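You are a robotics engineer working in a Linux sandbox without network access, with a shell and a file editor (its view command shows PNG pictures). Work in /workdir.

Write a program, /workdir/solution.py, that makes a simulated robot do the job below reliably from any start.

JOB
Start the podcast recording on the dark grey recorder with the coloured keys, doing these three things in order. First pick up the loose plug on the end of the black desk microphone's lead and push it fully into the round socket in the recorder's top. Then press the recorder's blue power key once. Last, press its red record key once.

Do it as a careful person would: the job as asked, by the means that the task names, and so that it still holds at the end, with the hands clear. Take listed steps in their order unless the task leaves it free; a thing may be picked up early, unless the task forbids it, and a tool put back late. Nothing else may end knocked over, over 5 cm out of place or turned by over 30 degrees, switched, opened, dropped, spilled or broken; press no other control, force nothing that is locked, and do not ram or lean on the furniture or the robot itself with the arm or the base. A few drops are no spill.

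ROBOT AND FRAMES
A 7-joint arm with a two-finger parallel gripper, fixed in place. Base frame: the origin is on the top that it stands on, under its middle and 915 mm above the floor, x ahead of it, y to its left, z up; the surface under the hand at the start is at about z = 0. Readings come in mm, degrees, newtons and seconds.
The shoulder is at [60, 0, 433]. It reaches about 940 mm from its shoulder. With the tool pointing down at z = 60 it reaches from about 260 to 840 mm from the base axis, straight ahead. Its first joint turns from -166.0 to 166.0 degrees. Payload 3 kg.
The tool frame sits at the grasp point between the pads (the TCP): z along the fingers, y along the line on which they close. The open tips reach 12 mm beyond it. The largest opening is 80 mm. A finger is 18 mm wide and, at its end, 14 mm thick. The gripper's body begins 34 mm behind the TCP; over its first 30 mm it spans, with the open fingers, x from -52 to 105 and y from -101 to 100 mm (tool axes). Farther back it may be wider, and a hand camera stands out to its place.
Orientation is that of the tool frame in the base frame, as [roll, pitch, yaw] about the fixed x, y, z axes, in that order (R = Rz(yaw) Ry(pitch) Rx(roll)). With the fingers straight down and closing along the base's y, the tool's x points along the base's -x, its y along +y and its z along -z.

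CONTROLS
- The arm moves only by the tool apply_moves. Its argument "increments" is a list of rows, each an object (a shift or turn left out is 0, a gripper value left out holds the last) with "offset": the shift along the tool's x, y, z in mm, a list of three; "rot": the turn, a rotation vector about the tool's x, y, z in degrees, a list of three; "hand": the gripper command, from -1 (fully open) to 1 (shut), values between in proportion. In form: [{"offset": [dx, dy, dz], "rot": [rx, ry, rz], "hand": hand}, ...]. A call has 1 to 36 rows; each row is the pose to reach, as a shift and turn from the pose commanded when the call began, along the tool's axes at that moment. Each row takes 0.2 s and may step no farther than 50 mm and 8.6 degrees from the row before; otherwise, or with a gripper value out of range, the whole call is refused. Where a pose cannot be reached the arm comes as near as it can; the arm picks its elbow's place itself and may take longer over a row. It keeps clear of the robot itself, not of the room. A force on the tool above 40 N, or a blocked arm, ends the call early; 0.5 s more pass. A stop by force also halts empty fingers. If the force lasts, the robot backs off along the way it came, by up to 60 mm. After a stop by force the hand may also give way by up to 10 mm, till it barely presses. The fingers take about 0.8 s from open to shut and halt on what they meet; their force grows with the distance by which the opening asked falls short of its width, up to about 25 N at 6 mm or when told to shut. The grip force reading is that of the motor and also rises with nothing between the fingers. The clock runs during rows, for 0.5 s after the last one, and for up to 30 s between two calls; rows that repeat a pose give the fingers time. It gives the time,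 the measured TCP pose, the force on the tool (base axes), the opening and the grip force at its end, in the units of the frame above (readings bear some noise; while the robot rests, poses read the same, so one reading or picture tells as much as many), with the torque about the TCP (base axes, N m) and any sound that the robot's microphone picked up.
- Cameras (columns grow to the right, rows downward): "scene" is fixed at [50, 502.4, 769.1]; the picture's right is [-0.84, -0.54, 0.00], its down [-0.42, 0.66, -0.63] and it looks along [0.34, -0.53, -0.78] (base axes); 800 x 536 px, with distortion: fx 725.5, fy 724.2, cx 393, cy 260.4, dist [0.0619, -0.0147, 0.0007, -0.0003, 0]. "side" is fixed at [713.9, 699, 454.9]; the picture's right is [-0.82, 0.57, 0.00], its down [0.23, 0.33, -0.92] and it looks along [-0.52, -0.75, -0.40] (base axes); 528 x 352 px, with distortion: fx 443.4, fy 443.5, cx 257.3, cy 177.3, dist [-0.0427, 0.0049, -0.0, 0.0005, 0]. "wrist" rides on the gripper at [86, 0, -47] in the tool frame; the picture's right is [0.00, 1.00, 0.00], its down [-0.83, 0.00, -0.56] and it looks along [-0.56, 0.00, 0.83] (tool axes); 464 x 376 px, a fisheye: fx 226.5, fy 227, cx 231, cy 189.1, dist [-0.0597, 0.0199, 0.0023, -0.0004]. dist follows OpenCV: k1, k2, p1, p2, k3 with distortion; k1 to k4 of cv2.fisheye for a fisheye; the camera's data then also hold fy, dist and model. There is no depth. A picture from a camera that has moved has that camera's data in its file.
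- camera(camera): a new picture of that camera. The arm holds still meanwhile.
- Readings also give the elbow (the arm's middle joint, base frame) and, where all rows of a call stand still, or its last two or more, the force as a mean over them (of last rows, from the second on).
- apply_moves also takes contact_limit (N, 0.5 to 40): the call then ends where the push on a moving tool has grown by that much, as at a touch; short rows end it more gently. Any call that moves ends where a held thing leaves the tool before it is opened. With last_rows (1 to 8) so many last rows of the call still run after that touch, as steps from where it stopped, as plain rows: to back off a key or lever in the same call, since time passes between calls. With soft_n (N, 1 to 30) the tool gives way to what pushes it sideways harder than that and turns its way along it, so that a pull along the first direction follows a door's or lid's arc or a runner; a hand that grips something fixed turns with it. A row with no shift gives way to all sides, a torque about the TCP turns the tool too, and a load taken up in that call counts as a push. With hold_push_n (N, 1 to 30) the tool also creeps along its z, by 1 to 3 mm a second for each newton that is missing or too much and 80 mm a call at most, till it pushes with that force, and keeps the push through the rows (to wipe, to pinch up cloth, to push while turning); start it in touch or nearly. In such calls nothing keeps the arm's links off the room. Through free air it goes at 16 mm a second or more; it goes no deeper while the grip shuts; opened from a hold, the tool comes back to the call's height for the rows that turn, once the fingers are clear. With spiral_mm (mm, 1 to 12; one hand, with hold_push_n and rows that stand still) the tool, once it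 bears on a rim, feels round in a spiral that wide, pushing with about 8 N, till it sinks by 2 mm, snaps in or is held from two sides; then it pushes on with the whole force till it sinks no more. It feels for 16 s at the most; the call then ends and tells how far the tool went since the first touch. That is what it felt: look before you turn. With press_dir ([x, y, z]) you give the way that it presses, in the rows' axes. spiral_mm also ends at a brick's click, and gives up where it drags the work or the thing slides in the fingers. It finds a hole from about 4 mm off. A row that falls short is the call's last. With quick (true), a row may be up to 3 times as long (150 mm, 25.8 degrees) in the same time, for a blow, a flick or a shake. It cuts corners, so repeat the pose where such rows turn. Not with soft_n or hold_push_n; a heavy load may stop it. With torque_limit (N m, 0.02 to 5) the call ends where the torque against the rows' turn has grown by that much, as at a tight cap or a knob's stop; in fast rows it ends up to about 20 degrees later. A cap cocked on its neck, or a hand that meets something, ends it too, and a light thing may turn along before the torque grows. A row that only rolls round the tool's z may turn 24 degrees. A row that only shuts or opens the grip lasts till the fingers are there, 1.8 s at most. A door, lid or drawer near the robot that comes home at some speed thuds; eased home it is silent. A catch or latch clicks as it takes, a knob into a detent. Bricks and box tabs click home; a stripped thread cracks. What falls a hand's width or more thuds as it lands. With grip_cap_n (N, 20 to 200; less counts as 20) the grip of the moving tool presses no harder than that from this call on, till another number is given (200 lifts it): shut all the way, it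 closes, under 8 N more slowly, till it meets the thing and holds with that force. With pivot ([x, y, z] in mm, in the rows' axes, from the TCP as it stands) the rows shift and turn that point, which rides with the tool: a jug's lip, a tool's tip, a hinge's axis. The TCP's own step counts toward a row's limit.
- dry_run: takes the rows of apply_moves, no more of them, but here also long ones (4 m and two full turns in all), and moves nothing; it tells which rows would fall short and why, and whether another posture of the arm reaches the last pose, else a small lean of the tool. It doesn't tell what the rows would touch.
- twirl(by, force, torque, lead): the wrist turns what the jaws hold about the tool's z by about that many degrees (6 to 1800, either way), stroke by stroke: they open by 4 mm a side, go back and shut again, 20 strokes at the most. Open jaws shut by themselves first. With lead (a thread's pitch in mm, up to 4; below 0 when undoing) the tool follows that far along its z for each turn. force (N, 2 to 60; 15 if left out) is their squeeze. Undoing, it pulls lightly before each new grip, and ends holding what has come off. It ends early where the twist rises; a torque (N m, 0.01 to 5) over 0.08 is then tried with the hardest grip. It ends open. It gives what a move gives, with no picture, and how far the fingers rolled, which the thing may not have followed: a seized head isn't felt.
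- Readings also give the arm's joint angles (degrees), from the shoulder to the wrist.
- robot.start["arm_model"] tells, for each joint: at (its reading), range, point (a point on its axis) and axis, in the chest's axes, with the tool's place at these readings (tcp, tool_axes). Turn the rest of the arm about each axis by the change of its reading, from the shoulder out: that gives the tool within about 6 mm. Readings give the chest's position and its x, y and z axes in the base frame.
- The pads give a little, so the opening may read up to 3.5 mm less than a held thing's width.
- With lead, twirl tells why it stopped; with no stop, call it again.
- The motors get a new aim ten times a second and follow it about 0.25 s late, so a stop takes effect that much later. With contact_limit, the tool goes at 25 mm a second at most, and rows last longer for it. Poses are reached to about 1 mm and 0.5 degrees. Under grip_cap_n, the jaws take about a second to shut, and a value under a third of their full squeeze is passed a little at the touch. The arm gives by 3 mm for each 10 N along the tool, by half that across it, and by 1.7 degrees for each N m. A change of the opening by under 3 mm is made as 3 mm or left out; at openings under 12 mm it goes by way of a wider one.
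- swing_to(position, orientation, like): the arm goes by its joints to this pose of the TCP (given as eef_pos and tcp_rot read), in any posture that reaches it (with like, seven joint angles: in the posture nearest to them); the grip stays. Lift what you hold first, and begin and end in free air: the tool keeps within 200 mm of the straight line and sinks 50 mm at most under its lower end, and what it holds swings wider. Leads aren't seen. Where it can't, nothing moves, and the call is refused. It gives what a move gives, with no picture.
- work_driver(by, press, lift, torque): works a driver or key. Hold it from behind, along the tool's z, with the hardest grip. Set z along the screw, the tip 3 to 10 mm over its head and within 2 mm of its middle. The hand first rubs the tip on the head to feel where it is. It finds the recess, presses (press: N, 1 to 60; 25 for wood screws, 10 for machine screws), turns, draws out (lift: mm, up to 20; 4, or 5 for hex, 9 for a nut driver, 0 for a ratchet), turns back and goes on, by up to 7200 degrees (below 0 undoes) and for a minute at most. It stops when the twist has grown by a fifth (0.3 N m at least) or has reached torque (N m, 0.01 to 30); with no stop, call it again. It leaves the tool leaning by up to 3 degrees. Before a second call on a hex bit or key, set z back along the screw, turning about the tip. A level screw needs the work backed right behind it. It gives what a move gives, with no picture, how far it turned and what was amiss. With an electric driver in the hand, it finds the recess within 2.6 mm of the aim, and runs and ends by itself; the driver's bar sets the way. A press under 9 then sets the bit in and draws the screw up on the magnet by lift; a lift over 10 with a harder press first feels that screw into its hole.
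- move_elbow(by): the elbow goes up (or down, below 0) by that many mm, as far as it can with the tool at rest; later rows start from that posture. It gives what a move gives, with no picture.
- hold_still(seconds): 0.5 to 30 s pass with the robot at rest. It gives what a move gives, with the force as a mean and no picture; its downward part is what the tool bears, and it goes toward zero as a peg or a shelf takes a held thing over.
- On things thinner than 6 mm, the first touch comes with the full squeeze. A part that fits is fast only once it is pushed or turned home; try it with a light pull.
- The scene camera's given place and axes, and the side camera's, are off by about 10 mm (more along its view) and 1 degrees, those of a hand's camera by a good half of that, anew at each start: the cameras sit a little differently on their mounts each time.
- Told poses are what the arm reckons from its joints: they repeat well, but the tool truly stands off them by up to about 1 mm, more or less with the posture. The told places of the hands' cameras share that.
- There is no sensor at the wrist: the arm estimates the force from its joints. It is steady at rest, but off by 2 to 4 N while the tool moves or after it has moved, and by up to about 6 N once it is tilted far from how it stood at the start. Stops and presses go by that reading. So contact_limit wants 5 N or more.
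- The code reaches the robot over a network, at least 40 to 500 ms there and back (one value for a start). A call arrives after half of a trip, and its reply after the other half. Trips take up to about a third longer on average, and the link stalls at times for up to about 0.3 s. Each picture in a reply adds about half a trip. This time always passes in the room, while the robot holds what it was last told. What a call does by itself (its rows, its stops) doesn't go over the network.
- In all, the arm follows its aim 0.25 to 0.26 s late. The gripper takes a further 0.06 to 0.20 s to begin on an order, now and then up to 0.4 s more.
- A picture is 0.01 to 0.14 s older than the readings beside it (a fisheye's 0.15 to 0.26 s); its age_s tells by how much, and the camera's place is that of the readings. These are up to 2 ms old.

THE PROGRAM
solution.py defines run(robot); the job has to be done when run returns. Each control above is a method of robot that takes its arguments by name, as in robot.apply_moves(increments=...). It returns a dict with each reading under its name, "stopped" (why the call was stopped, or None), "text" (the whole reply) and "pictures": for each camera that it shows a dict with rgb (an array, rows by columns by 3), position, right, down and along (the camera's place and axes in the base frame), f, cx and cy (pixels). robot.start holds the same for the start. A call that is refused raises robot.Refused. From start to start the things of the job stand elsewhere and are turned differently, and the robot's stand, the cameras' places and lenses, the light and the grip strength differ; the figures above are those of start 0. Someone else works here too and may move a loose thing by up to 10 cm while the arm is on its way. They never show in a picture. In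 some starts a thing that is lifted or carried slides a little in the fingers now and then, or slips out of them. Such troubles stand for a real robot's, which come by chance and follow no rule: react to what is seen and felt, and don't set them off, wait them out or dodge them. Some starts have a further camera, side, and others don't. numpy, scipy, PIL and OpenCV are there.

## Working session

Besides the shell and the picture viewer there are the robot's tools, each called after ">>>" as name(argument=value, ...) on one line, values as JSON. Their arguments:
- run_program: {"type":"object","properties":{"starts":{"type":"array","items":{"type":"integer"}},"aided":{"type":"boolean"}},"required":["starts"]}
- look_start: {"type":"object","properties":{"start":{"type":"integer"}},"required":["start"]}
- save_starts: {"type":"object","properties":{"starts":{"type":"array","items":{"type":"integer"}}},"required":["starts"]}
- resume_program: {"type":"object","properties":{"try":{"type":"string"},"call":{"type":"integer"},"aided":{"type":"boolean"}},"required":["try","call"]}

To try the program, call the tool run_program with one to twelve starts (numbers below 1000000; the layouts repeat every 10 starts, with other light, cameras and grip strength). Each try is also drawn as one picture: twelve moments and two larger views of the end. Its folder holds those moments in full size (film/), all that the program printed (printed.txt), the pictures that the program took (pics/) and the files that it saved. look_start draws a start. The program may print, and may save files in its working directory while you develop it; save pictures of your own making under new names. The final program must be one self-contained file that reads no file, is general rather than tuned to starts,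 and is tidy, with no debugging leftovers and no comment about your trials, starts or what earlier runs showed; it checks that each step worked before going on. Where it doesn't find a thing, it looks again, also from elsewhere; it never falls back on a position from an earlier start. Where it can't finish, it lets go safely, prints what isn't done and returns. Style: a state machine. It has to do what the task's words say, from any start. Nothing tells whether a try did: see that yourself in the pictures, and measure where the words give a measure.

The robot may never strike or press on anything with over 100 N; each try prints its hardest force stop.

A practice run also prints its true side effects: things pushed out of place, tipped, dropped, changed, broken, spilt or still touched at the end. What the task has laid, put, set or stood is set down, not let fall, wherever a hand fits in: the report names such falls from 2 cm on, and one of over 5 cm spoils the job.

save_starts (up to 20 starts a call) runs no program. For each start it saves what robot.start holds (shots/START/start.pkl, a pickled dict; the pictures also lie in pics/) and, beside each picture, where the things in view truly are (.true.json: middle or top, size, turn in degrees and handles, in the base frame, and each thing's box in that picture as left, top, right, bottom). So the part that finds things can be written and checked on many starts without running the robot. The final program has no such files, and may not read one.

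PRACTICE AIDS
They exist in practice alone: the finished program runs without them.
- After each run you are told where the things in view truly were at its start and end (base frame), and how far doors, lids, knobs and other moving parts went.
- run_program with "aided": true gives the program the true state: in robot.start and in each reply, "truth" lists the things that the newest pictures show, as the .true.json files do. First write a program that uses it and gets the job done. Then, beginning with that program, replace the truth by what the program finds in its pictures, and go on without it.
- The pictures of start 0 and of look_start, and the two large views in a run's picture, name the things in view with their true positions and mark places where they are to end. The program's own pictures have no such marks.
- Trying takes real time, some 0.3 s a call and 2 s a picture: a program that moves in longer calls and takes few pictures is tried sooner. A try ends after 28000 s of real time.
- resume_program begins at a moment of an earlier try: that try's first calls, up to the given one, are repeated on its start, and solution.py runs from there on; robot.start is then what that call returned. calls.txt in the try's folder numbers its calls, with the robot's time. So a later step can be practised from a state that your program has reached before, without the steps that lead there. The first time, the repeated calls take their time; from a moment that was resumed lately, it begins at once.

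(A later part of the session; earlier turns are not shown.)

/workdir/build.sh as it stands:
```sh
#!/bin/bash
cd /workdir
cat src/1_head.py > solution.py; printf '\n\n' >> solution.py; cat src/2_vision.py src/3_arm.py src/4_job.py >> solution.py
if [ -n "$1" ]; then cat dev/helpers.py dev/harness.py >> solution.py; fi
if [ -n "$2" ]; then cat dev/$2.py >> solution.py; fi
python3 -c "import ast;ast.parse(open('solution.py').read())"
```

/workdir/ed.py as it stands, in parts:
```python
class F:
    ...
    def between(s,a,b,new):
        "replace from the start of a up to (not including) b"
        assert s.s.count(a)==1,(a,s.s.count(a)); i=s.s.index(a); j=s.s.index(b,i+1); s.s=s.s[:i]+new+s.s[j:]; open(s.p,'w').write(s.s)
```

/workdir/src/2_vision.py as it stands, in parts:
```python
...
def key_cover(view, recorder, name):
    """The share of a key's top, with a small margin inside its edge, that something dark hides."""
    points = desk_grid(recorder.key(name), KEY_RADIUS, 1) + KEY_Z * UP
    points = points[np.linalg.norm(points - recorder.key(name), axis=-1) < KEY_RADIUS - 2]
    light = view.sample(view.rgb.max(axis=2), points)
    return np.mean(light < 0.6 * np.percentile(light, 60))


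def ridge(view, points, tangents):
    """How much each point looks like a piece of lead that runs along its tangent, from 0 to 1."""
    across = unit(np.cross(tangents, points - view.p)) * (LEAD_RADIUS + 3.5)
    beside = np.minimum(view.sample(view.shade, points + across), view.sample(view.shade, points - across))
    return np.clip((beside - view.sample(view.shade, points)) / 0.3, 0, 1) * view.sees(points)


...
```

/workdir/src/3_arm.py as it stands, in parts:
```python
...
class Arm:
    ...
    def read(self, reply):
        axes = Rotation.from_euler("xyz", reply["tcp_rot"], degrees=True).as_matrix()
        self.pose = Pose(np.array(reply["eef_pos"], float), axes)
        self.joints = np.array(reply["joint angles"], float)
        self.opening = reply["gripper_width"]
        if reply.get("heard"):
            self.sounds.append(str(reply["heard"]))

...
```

```bash
cd /workdir; cat src/2_vision.py
```

```text
# ------------------------------------------------------------------------------------------ vision

class View:
    """One picture with its camera; a hand camera's view also knows the tool's pose and opening."""

    def __init__(self, camera, picture, mount=None, opening=None):
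        self.camera = camera
        self.lens = picture
        self.rgb = picture["rgb"].astype(np.float32)
        self.grey = self.rgb.mean(axis=2)
        self.shade = np.log(cv2.GaussianBlur(self.grey, (0, 0), 0.8) + 8)
        left, _, right = np.linalg.svd(np.array([picture["right"], picture["down"], picture["along"]]).T)
        self.told = Pose(np.array(picture["position"], float), left @ right)
        self.p, self.R = self.told
        self.opening = opening
        self.tool = None
        if mount is not None:
            tool_axes = self.told.R @ mount.R.T
            self.tool = Pose(self.told.p - tool_axes @ mount.p, tool_axes)

    def correct(self, error):
        """Allow for the camera's error on its mount: a shift and a turn in the camera's own axes."""
        self.p = self.told.p + self.told.R @ error[:3]
        self.R = self.told.R @ turn(error[3:])

    def project(self, points):
        x, y, z = np.moveaxis((points - self.p) @ self.R, -1, 0)
        k = self.lens.get("dist", np.zeros(5))
        if self.lens.get("model") == "fisheye":
            r = np.maximum(np.hypot(x, y), 1e-9)
            angle = np.minimum(np.arctan2(r, z), 1.5)
            a2 = angle * angle
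            scale = angle * (1 + a2 * (k[0] + a2 * (k[1] + a2 * (k[2] + a2 * k[3])))) / r
            u, v = x * scale, y * scale
        else:
            z = np.maximum(z, 1e-3)
            a, b = np.clip(x / z, -1.2, 1.2), np.clip(y / z, -1.2, 1.2)
            r2 = a * a + b * b
            scale = 1 + r2 * (k[0] + r2 * (k[1] + r2 * k[4]))
            u = a * scale + 2 * k[2] * a * b + k[3] * (r2 + 2 * a * a)
            v = b * scale + k[2] * (r2 + 2 * b * b) + 2 * k[3] * a * b
        focal_y = self.lens.get("fy", self.lens["f"])
        return np.stack([self.lens["f"] * u + self.lens["cx"], focal_y * v + self.lens["cy"]], axis=-1)

    def sample(self, image, points):
        """The image's values at these points in space."""
        pixels = self.project(points).astype(np.float32).reshape(-1, 2)
        count = len(pixels)
        block = np.resize(pixels, (count // 1024 + 1, 1024, 2))
        values = cv2.remap(image, block, None, cv2.INTER_LINEAR, borderMode=cv2.BORDER_REPLICATE)
        return values.reshape(-1, *image.shape[2:])[:count].reshape(points.shape[:-1] + image.shape[2:])

    def sees(self, points):
        """Whether the points lie in the picture and, for a hand camera, not behind the hand."""
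        rows, columns = self.grey.shape
        u, v = np.moveaxis(self.project(points), -1, 0)
        seen = (u > 3) & (u < columns - 4) & (v > 3) & (v < rows - 4)
        if self.lens.get("model") == "fisheye":
            seen &= np.hypot(u - self.lens["cx"], v - self.lens["cy"]) < 0.5 * columns - 12
        if self.tool is not None:
            eye = (self.p - self.tool.p) @ self.tool.R
            ray = (points - self.p) @ self.tool.R
            seen &= ray[..., 2] > -0.3 * ray[..., 0]
            for face_x in (9.0, -9.0):
                share = (face_x - eye[0]) / np.minimum(ray[..., 0], -1e-6)
                aside = np.abs(eye[1] + share * ray[..., 1]) - self.opening / 2
                ahead = eye[2] + share * ray[..., 2]
                seen &= ~((share < 1.15) & (ahead < 14) & (aside > -1.5) & (aside < 20 - 0.5 * ahead))
        return seen


def desk_grid(centre, half, step):
    steps = np.arange(-half, half + 1e-6, step)
    x, y = np.meshgrid(centre[0] + steps, centre[1] + steps)
    return np.stack([x, y, np.zeros_like(x)], axis=-1)


def peaks(score, spacing, count):
    """The indices of the highest local maxima of a map, best first."""
    score = score.astype(np.float32)
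    rows, columns = np.nonzero((score >= widen(score, spacing)) & (score > 0))
    found = []
    for i in np.argsort(-score[rows, columns]):
        if all(max(abs(rows[i] - r), abs(columns[i] - c)) > spacing for r, c in found):
            found.append((rows[i], columns[i]))
            if len(found) == count:
                break
    return found


def widen(score, cells):
    return cv2.dilate(score.astype(np.float32), np.ones((2 * cells + 1, 2 * cells + 1), np.uint8))


def spot_recorder(view, centre=(150, 0), half=900):
    """The recorder's rough place from the pattern of its four coloured keys, or None."""
    step = 3.0
    grid = desk_grid(centre, half, step) + KEY_Z * UP
    balance = np.median(view.rgb[view.grey > 20], axis=0)
    top = view.sample(view.rgb, grid) * (balance.mean() / balance).astype(np.float32)
    red, green, blue = np.moveaxis(top / (top.mean(axis=2, keepdims=True) + 25), -1, 0) * view.sees(grid)
    colours = {"power": np.minimum(blue - red, 2 * (blue - green)),
               "record": red - np.maximum(green, blue) - np.abs(green - blue),
               "play": 1.5 * (green - np.maximum(red, blue)),
               "erase": np.minimum(red, green) - blue - 0.5 * np.abs(red - green)}
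    maps, spots = {}, {}
    for name, colour in colours.items():
        colour = np.maximum(colour, 0).astype(np.float32)
        blob = cv2.GaussianBlur(colour, (0, 0), 7 / step) - cv2.GaussianBlur(colour, (0, 0), 20 / step)
        maps[name] = np.clip(widen(blob, 1) / 0.08, 0, 1) + 0.3 * np.clip(blob / 0.3, 0, 1)
        spots[name] = [grid[index][:2] for index in peaks(blob, 5, 8)]

    best_score, best = 3.0, None
    for first, second in itertools.combinations(colours, 2):
        span = np.subtract(KEYS[second], KEYS[first])
        for a, b in itertools.product(spots[first], spots[second]):
            if abs(np.linalg.norm(b - a) / np.linalg.norm(span) - 1) > 0.18:
                continue
            yaw = bearing_of(b - a) - bearing_of(span)
            middle = turn([0, 0, yaw])[:2, :2] @ np.add(KEYS[first], KEYS[second]) / 2
            guess = Recorder(*((a + b) / 2 - middle), yaw)
            cells = [np.clip(np.round((guess.key(name) - grid[0, 0])[1::-1] / step), 0, len(grid) - 1).astype(int)
                     for name in colours]
            score = sum(maps[name][tuple(cell)] for name, cell in zip(colours, cells))
            if score > best_score:
                best_score, best = score, guess
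    return best


def edge_along(profiles, offsets, sigma):
    """The place and steepness of the steepest rise in each profile."""
    spacing = offsets[1] - offsets[0]
    slope = gaussian_filter1d(profiles, sigma / spacing, axis=-1, order=1, mode="nearest") / spacing
    index = slope.argmax(axis=-1)
    steepness = slope.max(axis=-1)
    near = np.abs(offsets - offsets[index][:, None]) < 3 * sigma
    weight = np.maximum(slope - 0.6 * steepness[:, None], 0) * near
    place = (weight * offsets).sum(axis=-1) / (weight.sum(axis=-1) + 1e-9)
    return place, np.where((index > 1) & (index < len(offsets) - 2), steepness, 0)


def measure_keys(view, recorder):
    """The pixel at the middle of each key whose round edge shows well."""
    spokes = level(np.arange(0, 360, 7.5))
    vividness = 2 * view.rgb.max(axis=2) - view.rgb.min(axis=2)
    pixels = {}
    for name in KEYS:
        centre = recorder.key(name)
        if not view.sees(centre + KEY_RADIUS * spokes).all():
            continue
        share = 0
        for reach in (6, 3, 2):
            offsets = np.arange(-reach, reach + 0.01, 0.2)
            profiles = view.sample(vividness, centre + spokes[:, None] * (KEY_RADIUS + offsets)[:, None])
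            place, steepness = edge_along(-profiles, offsets, 0.5)
            good = steepness > max(0.4 * np.median(steepness), 2)
            if good.sum() < 20:
                share = 0
                break
            edge = (spokes * (KEY_RADIUS + place)[:, None])[good, :2]
            fit = least_squares(lambda c: np.linalg.norm(edge - c[:2], axis=1) - c[2], [0, 0, KEY_RADIUS],
                                loss="cauchy", f_scale=0.4)
            centre = centre + [fit.x[0], fit.x[1], 0]
            share = np.sum(np.abs(fit.fun) < 0.7) / len(spokes) if abs(fit.x[2] - KEY_RADIUS) < 1.2 else 0
        if share > 0.55:
            pixels[name] = view.project(centre)
    return pixels


def fit_recorder(sightings, recorder, errors, cameras=()):
    """Fit the recorder's place to sighted keys, and with it the mounting errors of the named cameras.

    Returns the recorder, all cameras' errors, and the largest mean misfit of a view in pixels.
    """
    def unpack(x):
        fitted = dict(errors, **{name: x[4 + 6 * i:10 + 6 * i] for i, name in enumerate(cameras)})
        return Recorder(*x[:3]), fitted

    def misfits(x):
        place, fitted = unpack(x)
        for view, pixels in sightings:
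            view.correct(fitted.get(view.camera, np.zeros(6)))
            keys = np.array([place.key(name) for name in pixels]) + (x[3] - 0.5) * UP
            yield view.project(keys) - np.array(list(pixels.values()))

    def residuals(x):
        spreads = [[5] * 3 + [0.6] * 3 if name == "wrist" else [12] * 3 + [1] * 3 for name in cameras]
        prior = x[3:] / np.concatenate([[0.4], *spreads])
        return np.concatenate([m.ravel() / 0.3 for m in misfits(x)] + [prior])

    start = np.concatenate([recorder.origin[:2], [recorder.yaw, 0], np.zeros(6 * len(cameras))])
    x = least_squares(residuals, least_squares(residuals, start).x, loss="soft_l1", f_scale=2).x
    return (*unpack(x), max(np.linalg.norm(m, axis=1).mean() for m in misfits(x)))


def outline(eye, shape, feet, axes):
    """Points on a round body's outline as seen from the eye, for many poses at once.

    Returns the points, their outward directions across the line of sight, the places on the axis
    that they belong to, and whether each exists. The order is left side, right side, foot, shoulder.
    """
    feet, axes = feet[..., None, :], axes[..., None, :]
    height, radius, slope = np.array(shape.stations, float).T
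    above = dot(eye - feet, axes)
    across = eye - feet - above[..., None] * axes
    toward = unit(across)
    side = np.cross(axes, toward)
    cosine = (radius + slope * (above - height)) / np.linalg.norm(across, axis=-1)
    exists = np.abs(cosine) < 0.9
    cosine = np.clip(cosine, -0.9, 0.9)[..., None]
    spine = feet + height[:, None] * axes
    points, normals = [], []
    for sign in (1, -1):
        radial = cosine * toward + sign * np.sqrt(1 - cosine ** 2) * side
        points.append(spine + radius[:, None] * radial)
        normals.append(unit(radial - slope[:, None] * axes))
    spines, exist = [spine, spine], [exists, exists]
    arc = np.radians(np.linspace(-60, 60, 9))[:, None]
    radial = np.sign(above)[..., None] * np.cos(arc) * toward + np.sin(arc) * side
    for rise, outward in [(0, radial - axes)] + ([(shape.shoulder, axes)] if shape.shoulder else []):
        rim = feet + rise * axes + shape.foot_radius * radial
        normal = unit(np.cross(np.cross(axes, radial), rim - eye))
        points.append(rim)
        normals.append(normal * np.sign(dot(normal, outward))[..., None])
        spines.append(rim - 4 * normals[-1])
        exist.append(np.ones(rim.shape[:-1], bool))
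    return (*(np.concatenate(part, axis=-2) for part in (points, normals, spines)), np.concatenate(exist, axis=-1))


def contrast(view, points, shade):
    """How much lighter than the shade the picture is at these points, up to 1."""
    return np.clip((view.sample(view.shade, points) - shade) / 0.45, -0.3, 1)


def darkness(view, shape, feet, axes, margin):
    """How well a dark body in each pose explains the picture, from 0 to 1."""
    points, normals, spines, exists = outline(view.p, shape, feet, np.broadcast_to(axes, feet.shape))
    outside = points + margin * normals
    inside = (2 * view.sample(view.shade, points - margin * normals) + view.sample(view.shade, spines)) / 3
    seen = exists & view.sees(outside)
    lighter = contrast(view, outside, inside) * seen
    count = len(shape.stations)
    parts = np.stack([lighter[..., part].sum(axis=-1) / np.maximum(seen[..., part].sum(axis=-1), 5)
                      for part in (slice(count), slice(count, 2 * count), slice(2 * count, None))])
    return np.maximum(0.5 * (parts.mean(axis=0) + parts.min(axis=0)), 0)


def find_microphone(views, recorder, centre, half):
    """The likeliest middle of the microphone's base within a square of the desk, and how well it shows there."""
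    grid = desk_grid(centre, half, 8)
    inner, outer = (grid[..., None, :] + (MICROPHONE.foot_radius + margin) * level(np.arange(0, 360, 20.0)) + 3 * UP
                    for margin in (-9, 9))
    total = 0
    for view in views:
        round_base = np.maximum((contrast(view, outer, view.sample(view.shade, inner)) * view.sees(outer)).mean(-1), 0)
        for score in (round_base, darkness(view, MICROPHONE, grid, UP, 6)):
            total = total + (0.77 * widen(score, 1) + 0.23 * score) ** 2
    local = recorder.local(grid)
    total *= (box_distance(local[..., :2], -RECORDER_HALF, RECORDER_HALF) > 35) & (local[..., 1] < BACK_ROW)
    return grid.reshape(-1, 3)[total.argmax()], total.max()


def resting_axes():
    """The directions that a resting plug may have, in three lists: standing, leaning on its lead, and lying."""
    def cone(tilt, count):
        return list(turn(tilt * level(np.arange(count) * 360 / count)) @ UP)

    return [UP] + cone(28, 8), cone(62, 18), cone(90, 24)


def plug_candidates(views, recorder, microphone, centre, half, axes, count):
    """The likeliest poses of a plug with one of these directions on the desk or the recorder, best first."""
    grid = desk_grid(centre, half, 4)
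    grid[..., 2] = recorder.floor_under(grid)
    out = (grid - microphone) * [1, 1, 0]
    distance = np.linalg.norm(out, axis=-1)
    free = (distance > MICROPHONE.foot_radius + 15) & (distance < LEAD_LENGTH) & (box_distance(grid, *STAND) > 10)
    free &= dot(out, unit(recorder.origin - microphone)) > -0.2 * distance
    local = recorder.local(grid)
    free &= (np.linalg.norm(local[..., :2] - SOCKET, axis=-1) > 14) & (local[..., 1] < BACK_ROW)
    middles, ring = grid + 12 * UP, 30 * level(np.arange(0, 360, 45.0))
    free &= sum((np.median(view.sample(view.shade, middles[..., None, :] + ring), axis=-1)
                 - view.sample(view.shade, middles) > 0.12) & view.sees(middles)
                for view in views) >= (len(views) + 1) // 3
    totals = np.zeros((len(axes), *free.shape))
    feet = [grid + rest_height(axis) * UP - 20 * axis * [1, 1, 0] for axis in axes]
    for total, axis, foot in zip(totals, axes, feet):
        for view in views:
            seen = free & view.sees(middles)
            score = np.zeros(free.shape)
            score[seen] = darkness(view, PLUG, foot[seen], axis, 3.5)
            doubt = 0.05 if axis is UP else 0.12
            evidence = (score if view.tool is not None else widen(score, 1)) ** 3 - doubt * seen
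            total += evidence / (1 if view.tool is not None else sum(other.camera == view.camera for other in views))
    best, which = totals.max(axis=0), totals.argmax(axis=0)
    return [Plug(feet[which[index]][index], axes[which[index]], best[index]) for index in peaks(best, 6, count)]


def rest_height(axis):
    """How high the middle of the plug's foot is when its rim touches the ground."""
    return PLUG_RADIUS * np.hypot(axis[..., 0], axis[..., 1])


def refine_guess(views, recorder, guess):
    """The resting pose near a guess in which a dark body explains the views best."""
    steps = np.array(list(itertools.product((-1, 0, 1), repeat=4)), float)
    foot, axis = guess.foot, guess.axis
    for size in (4, 4, 3, 2, 1.5):
        axes = turn(3 * size * steps[:, 2:] @ np.linalg.svd(axis[None])[2][1:]) @ axis
        feet = foot + size * steps[:, :2] @ np.eye(3)[:2] + 20 * (axis - axes)
        feet[:, 2] = recorder.floor_under(guess.foot) + rest_height(axes)
        scores = sum(darkness(view, PLUG, feet, axes, 1.5 + size / 3) for view in views) - (axes[:, 2] < -0.1)
        foot, axis = feet[scores.argmax()], axes[scores.argmax()]
    return Plug(foot, axis, scores.max())


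def fit_plug(views, shape, guess, prior, reaches):
    """Fit the plug's outline to the edges in the views; prior(foot, axis) gives further residuals."""
    foot, axis = guess.foot, guess.axis
    quality = 0.0
    for reach in reaches:
        offsets = np.arange(-reach - 0.6, reach + 0.61, 0.15)
        anchors, normals, edges, visible = [], [], [], 0
        for view in views:
            points, normal, _, exists = outline(view.p, shape, foot, axis)
            along = np.cross(normal, unit(points - view.p))
            lines = points[:, None] + normal[:, None] * offsets[:, None]
            profiles = np.mean([view.sample(view.grey, lines + s * along[:, None]) for s in (-1, 0, 1)], axis=0)
            pixel = np.linalg.norm(foot - view.p) / view.lens["f"]
            place, steepness = edge_along(profiles, offsets, max(0.4, 0.8 * pixel))
            seen = exists & view.sees(points + normal)
            good = seen & (steepness * max(pixel, 0.6) > 0.035 * (profiles.mean(axis=1) + 10))
            visible += seen.sum()
            anchors.append(points[good])
            normals.append(normal[good])
            edges.append(place[good])
        anchors, normals, edges = map(np.concatenate, (anchors, normals, edges))
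        if len(edges) < 6:
            return Plug(foot, axis, 0.0)
        swings = np.linalg.svd(axis[None])[2][1:]

        def residuals(x):
            rotation = turn(x[3:] @ swings)
            moved = foot + x[:3] + (anchors - foot) @ rotation.T
            return np.concatenate([(dot(moved - anchors, normals) - edges) / 0.3, prior(foot + x[:3], rotation @ axis)])

        def loss(squares):
            robust = np.arange(len(squares)) < len(edges)
            z = squares * robust / reach
            value = np.where(robust, reach * np.log1p(z), squares)
            return np.array([value, 1 / (1 + z), robust / -reach / (1 + z) ** 2])

        fit = least_squares(residuals, np.zeros(5), loss=loss, max_nfev=20)
        foot, axis = foot + fit.x[:3], turn(fit.x[3:] @ swings) @ axis
        quality = np.sum(np.abs(fit.fun[:len(edges)]) < 2.5) / max(visible, 14 * len(views))
    return Plug(foot, axis, quality)


def fit_resting_plug(views, guess, recorder):
    """The pose of a plug whose foot touches the desk or the recorder."""
    floor = recorder.floor_under(guess.foot)

    def prior(foot, axis):
        return np.concatenate([[(foot[2] - floor - rest_height(axis)) / 1.0], (axis - guess.axis) / 0.3])

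    return fit_plug(views, PLUG, guess, prior, (5, 3, 2, 1.5, 1.5))


def fit_held_plug(view, grip):
    """The pose of the plug between the pads, in the tool's frame; grip is how it sat there before.

    A plug that leans far towards the camera shows end on and can't be measured.
    """
    if pitch_of(grip) > 40:
        return grip
    tool = view.tool
    options = np.meshgrid(np.arange(-27, 28, 3), np.arange(-9, 9.1, 1), np.arange(-4, 10, 1.0), (-1, 0, 1))
    swing, aside, slide, across = (option.ravel() for option in options)
    pitch = np.radians(pitch_of(grip) + swing)
    axes = np.stack([np.sin(pitch), 0 * pitch, -np.cos(pitch)], axis=-1)
    pivot = (grip.foot + 26 * grip.axis) * [1, 0, 1]
    feet = pivot + np.c_[aside, across, 0 * aside] - (26 + slide[:, None]) * axes
    points, normals, _, _ = outline(view.p, HELD_PLUG, tool.p + feet @ tool.R.T, axes @ tool.R.T)
    rise = view.sample(view.shade, points + 0.8 * normals) - view.sample(view.shade, points - 0.8 * normals)
    score = np.mean(np.minimum(np.where(rise > 0, rise, -0.5 * rise), 0.2) / 0.2, axis=1)
    score -= 0.015 * ((aside / 5) ** 2 + (slide / 3) ** 2 + (swing / 12) ** 2)
    best = score.argmax()

    def prior(foot, axis):
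        foot, axis = (foot - tool.p) @ tool.R, axis @ tool.R
        shift = foot + 26 * axis - pivot
        return np.concatenate([[axis[1] / 0.02], shift / [4, 1, 1.3], (axis - grip.axis) / 0.2])

    guess = Plug(tool.p + tool.R @ feet[best], tool.R @ axes[best], 0)
    plug = fit_plug([view], HELD_PLUG, guess, prior, (1.2, 1, 1))
    return Plug((plug.foot - tool.p) @ tool.R, plug.axis @ tool.R, plug.quality)


def pitch_of(grip):
    """By how much a held plug's top leans towards the hand's camera."""
    return math.degrees(math.atan2(grip.axis[0], -grip.axis[2]))


def socket_filled(view, recorder):
    """Whether a dark body in the socket hides the far side of its bright rim."""
    mouth = recorder.point(*SOCKET, RIM_Z)
    spokes = level(bearing_of(mouth - view.p) + np.arange(-12, 13, 6.0))
    far_rim = view.sample(view.shade, mouth + spokes[:, None] * np.arange(7, 15.1, 1)[:, None]).max(axis=1)
    panel = view.sample(view.shade, recorder.point(*SOCKET, PANEL_Z) + 30 * level(np.arange(0, 360, 20.0)))
    return np.median(far_rim) < np.median(panel) - 0.05


def key_cover(view, recorder, name):
    """The share of a key's top, with a small margin inside its edge, that something dark hides."""
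    points = desk_grid(recorder.key(name), KEY_RADIUS, 1) + KEY_Z * UP
    points = points[np.linalg.norm(points - recorder.key(name), axis=-1) < KEY_RADIUS - 2]
    light = view.sample(view.rgb.max(axis=2), points)
    return np.mean(light < 0.6 * np.percentile(light, 60))


def ridge(view, points, tangents):
    """How much each point looks like a piece of lead that runs along its tangent, from 0 to 1."""
    across = unit(np.cross(tangents, points - view.p)) * (LEAD_RADIUS + 3.5)
    beside = np.minimum(view.sample(view.shade, points + across), view.sample(view.shade, points - across))
    return np.clip((beside - view.sample(view.shade, points)) / 0.3, 0, 1) * view.sees(points)


def trace_lead(views, plug, recorder, length):
    """Follow the lead from the plug's top; returns points 4 mm apart and how well they show, from 0 to 1."""
    spokes = level(np.arange(0, 360, 45.0))[:, :2]
    bends = np.r_[[[0, 0]], 0.1 * spokes, 0.25 * spokes, 0.45 * spokes]
    paths, tangents, scores = (plug.foot + PLUG_LENGTH * plug.axis)[None, None], plug.axis[None], np.zeros(1)
    for _ in range(length // 4):
        side = unit(np.cross(tangents, [0.6, 0.7, 0.39]))
        bent = unit(tangents[:, None] + bends @ np.stack([side, np.cross(tangents, side)], axis=1)).reshape(-1, 3)
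        parent = np.repeat(np.arange(len(paths)), len(bends))
        points = paths[parent, -1] + 4 * bent
        gain = np.mean([ridge(view, points, bent) for view in views], axis=0)
        gain -= 1.5 * np.tile(dot(bends, bends), len(paths)) + (points[:, 2] < recorder.floor_under(points))
        total = scores[parent] + gain
        order = np.argsort(-total)
        _, distinct = np.unique(np.round(np.c_[points / 1.5, bent / 0.15])[order], axis=0, return_index=True)
        keep = order[np.sort(distinct)[:400]]
        paths = np.concatenate([paths[parent[keep]], points[keep, None]], axis=1)
        tangents, scores = bent[keep], total[keep]
    return paths[0], scores[0] / (length // 4)


def measure_plug(views, recorder, microphone, centre):
    """How surely there is a plug near a place, from 0 to 2, and its pose."""
    best = (0.0, None)
    for axes, count in zip(resting_axes(), (2, 3, 5)):
        for guess in plug_candidates(views, recorder, microphone, centre, 130, axes, count):
            plug = fit_resting_plug(views, refine_guess(views, recorder, guess), recorder)
            score = plug.quality + 0.5 * np.mean([darkness(view, PLUG, plug.foot, plug.axis, 2) for view in views])
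            if score + 0.5 > best[0]:
                score += 0.5 * trace_lead(views, plug, recorder, 100)[1]
                best = max(best, (score, plug), key=lambda entry: entry[0])
    return best


def middle_of(plug):
    return plug.foot + PLUG_LENGTH / 2 * plug.axis


def lead_bearings(plug, lead):
    """The bearings at which the lead bends away from a standing plug: close by, and where it has come down."""
    out = (lead - plug.foot) - np.outer((lead - plug.foot) @ plug.axis, plug.axis)
    distance = np.linalg.norm(out, axis=1)
    return [bearing_of(out[np.argmax(distance >= min(reach, distance.max()))]) for reach in (18, 60)]
```

```bash
cd /workdir; cat dev/harness.py dev/helpers.py dev/exp4.py; cat ed.py; cat t57.py; cat sm2.py
```

```text
# ---- dev harness
import pickle, time, functools, traceback
_LOG = []
class _Proxy:
    def __init__(s, r):
        s._r = r; s.Refused = r.Refused
        s.start = {k: v for k, v in r.start.items() if k != 'truth'}
        _LOG.append(dict(kind='start', reply=r.start))
    def __getattr__(s, n):
        f = getattr(s._r, n)
        def g(**kw):
            rep = f(**kw)
            _LOG.append(dict(kind=n, args=kw, reply=rep, state=_STATE[0], opening=_JOB[0].arm.opening))
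            return {k: v for k, v in rep.items() if k != 'truth'}
        return g
_STATE = [None]; _JOB = [None]
def _plain(v):
    if isinstance(v, Recorder): return ('rec', *v.origin[:2], v.yaw)
    if isinstance(v, tuple): return tuple(_plain(x) for x in v)
    if isinstance(v, list): return [_plain(x) for x in v]
    if isinstance(v, dict): return {k: _plain(x) for k, x in v.items() if isinstance(k, str)}
    if isinstance(v, (int, float, str, np.ndarray, np.generic, type(None))): return v
    return None
def _wrap(name):
    f = getattr(Job, name)
    @functools.wraps(f)
    def g(self):
        _STATE[0] = name; t = time.process_time(); res = 'exc'
        try:
            nxt = f(self); res = getattr(nxt, '__name__', None); return nxt
        except Exception as e:
            res = 'exc ' + repr(e); raise
        finally:
            d = _plain(dict(self.__dict__)); d.update(rec=_plain(self.recorder), mic=self.microphone, errors=dict(self.eyes.errors))
            _LOG.append(dict(kind='state', name=name, next=res, job=d, cpu=time.process_time() - t))
    setattr(Job, name, g)
import inspect as _inspect
for _n, _f in list(vars(Job).items()):
    if callable(_f) and _n not in ('run', '__init__') and _f.__code__.co_argcount == 1 and _n not in _HELPERS: _wrap(_n)
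def run(robot):
    try:
        _JOB[0] = Job(_Proxy(robot)); _JOB[0].run()
    except Exception: traceback.print_exc()
    finally: pickle.dump(_LOG, open('log.pkl', 'wb'))
_HELPERS=('foot_height','socket_heading','stand_off','leave_plug','put_back','loose_in_socket')

# ---- practice experiment: lay the plug on its side before the job, to exercise the recovery
_lift = Job.lift; _ONCE = []
def lift(self):
    if _ONCE: return _lift(self)
    _ONCE.append(1); _STATE[0] = 'exp'
    g = np.random.default_rng(int(self.arm.robot.start['pictures']['scene']['rgb'].sum()))
    self.leave_plug(); self.arm.grip(0)
    c = self.plug.foot; opts = []; want = g.choice([-1, 1]) * g.uniform(10, 100)
    for d, h in itertools.product(range(-120, 121, 15), (90, -90, 60, -60, 120, -120)):
        b = bearing_of(self.microphone - c) + d; A = hand_axes(b + h)
        opts.append((abs(d - want) / 10 + abs(abs(h) - 90) / 10, [within_reach(Pose(at_height(c + r * level(b), z), A)) for r, z in ((-40, 150), (-40, 48), (20, 36), (40, 22))]))
    self.arm.hand = 0.99
    poses = self.planner.go(opts)
    self.arm.call(join([self.arm.pose, *poses[1:]], 10), contact_limit=15); self.arm.move(raised(self.arm.pose, 170))
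    self.candidates = [Plug(at_height(c, 0), UP, 0)]
    return self.inspect_plug
lift.__name__ = 'lift'
Job.lift = lift
class F:
    def __init__(s,n): s.p={'1':'src/1_head.py','2':'src/2_vision.py','3':'src/3_arm.py','4':'src/4_job.py'}[str(n)]; s.s=open(s.p).read()
    def rep(s,a,b):
        assert s.s.count(a)==1,(a,s.s.count(a)); s.s=s.s.replace(a,b); open(s.p,'w').write(s.s)
    def between(s,a,b,new):
        "replace from the start of a up to (not including) b"
        assert s.s.count(a)==1,(a,s.s.count(a)); i=s.s.index(a); j=s.s.index(b,i+1); s.s=s.s[:i]+new+s.s[j:]; open(s.p,'w').write(s.s)
exec(open("rep.py").read().split("if __name__")[0])
import os,re
rows=[]
for d in sorted(glob.glob('runs/0[012]*_start*')):
    if int(d[5:8])<9 or not os.path.exists(d+'/log.pkl'): continue
    L=getlog(d)
    for v in views_of(L):
        if v.state.startswith('press_'):
            n=next(i for i in range(v.i,len(L)) if L[i]['kind']=='state'); rec=Recorder(*L[n]['job']['rec'][1:]); name=v.state[6:]
            st=[e for e in L[v.i:n] if e['kind']=='apply_moves' and 'last_rows' in e['args']]
            if not st: continue
            m=re.search(r'touch in row (\d+)',st[0]['reply']['text']); R=st[0]['args']['increments']
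            z=pose_of([e['reply'] for e in L[:L.index(st[0]) if False else v.i+2] if 'reply' in e and 'eef_pos' in e['reply']][-1])
            dep=np.linalg.norm(np.array(R[int(m.group(1))-1]['offset'])-R[-3]['offset']) if m else -1
            c=v.project(rec.key(name)).round().astype(int); im=gam(v.lens['rgb'])[c[1]-40:c[1]+40,c[0]-40:c[0]+40]
            rows.append((key_cover(v,rec,name),d[5:].replace('_start',':')+name[0],dep,cv2.resize(im,(160,160),interpolation=cv2.INTER_CUBIC)))
rows.sort(key=lambda r:-r[0]); print(len(rows)); print(' '.join('%s %.2f/%.1f'%(r[1],r[0],r[2]) for r in rows[:24])); print('early',[(r[1],round(r[2],1)) for r in rows[24:] if r[2]>2.5])
save(tile([lab(r[3].copy(),'%s %.2f'%(r[1][1:],r[0])) for r in rows[:24]],8,160))
# compact state summary
import subprocess,sys,re
for s in sys.argv[1:]:
    t=subprocess.run(['python3','sm.py',s],capture_output=True,text=True); t=t.stdout+t.stderr[-300:]
    t=re.sub(r' +',' ',t); t=re.sub(r'foot\[[^\]]*\] ','',t); t=re.sub(r"EXC (Blocked|NoWay)\('([^\]]{0,22})[^\]]*",r'!\2',t)
    t=t.replace('find_recorder ','').replace('survey find ','S ').replace('inspect','I').replace('recover','R').replace('grasp','G').replace('tilt','t').replace('pitch','p').replace('head','h').replace('[ ','[')
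    print(t[:2600])
```

```bash
cd /workdir; cp -r src src_v7; python3 - <<'E'
from ed import F
F(2).between('def key_cover(','def ridge(','')
E
./build.sh; awk 'length>120{print FILENAME": "FNR}' solution.py; python3 -m pyflakes solution.py 2>&1 | head; python3 - <<'E'
import ast,re
s=open('/workdir/solution.py').read(); t=ast.parse(s)
names=set()
for n in ast.walk(t):
    if isinstance(n,(ast.FunctionDef,ast.ClassDef)): names.add(n.name)
    if isinstance(n,ast.Name) and isinstance(n.ctx,ast.Store): names.add(n.id)
    if isinstance(n,ast.Attribute) and isinstance(n.ctx,ast.Store): names.add(n.attr)
    if isinstance(n,ast.alias): names.add(n.asname or n.name)
    if isinstance(n,ast.arg): names.add(n.arg)
print([n for n in names if len(re.findall(r'\b'+n+r'\b',s))<2])
E
wc solution.py
```

```text
python3.13: No module named pyflakes
[]
 1482  8642 72377 solution.py
```

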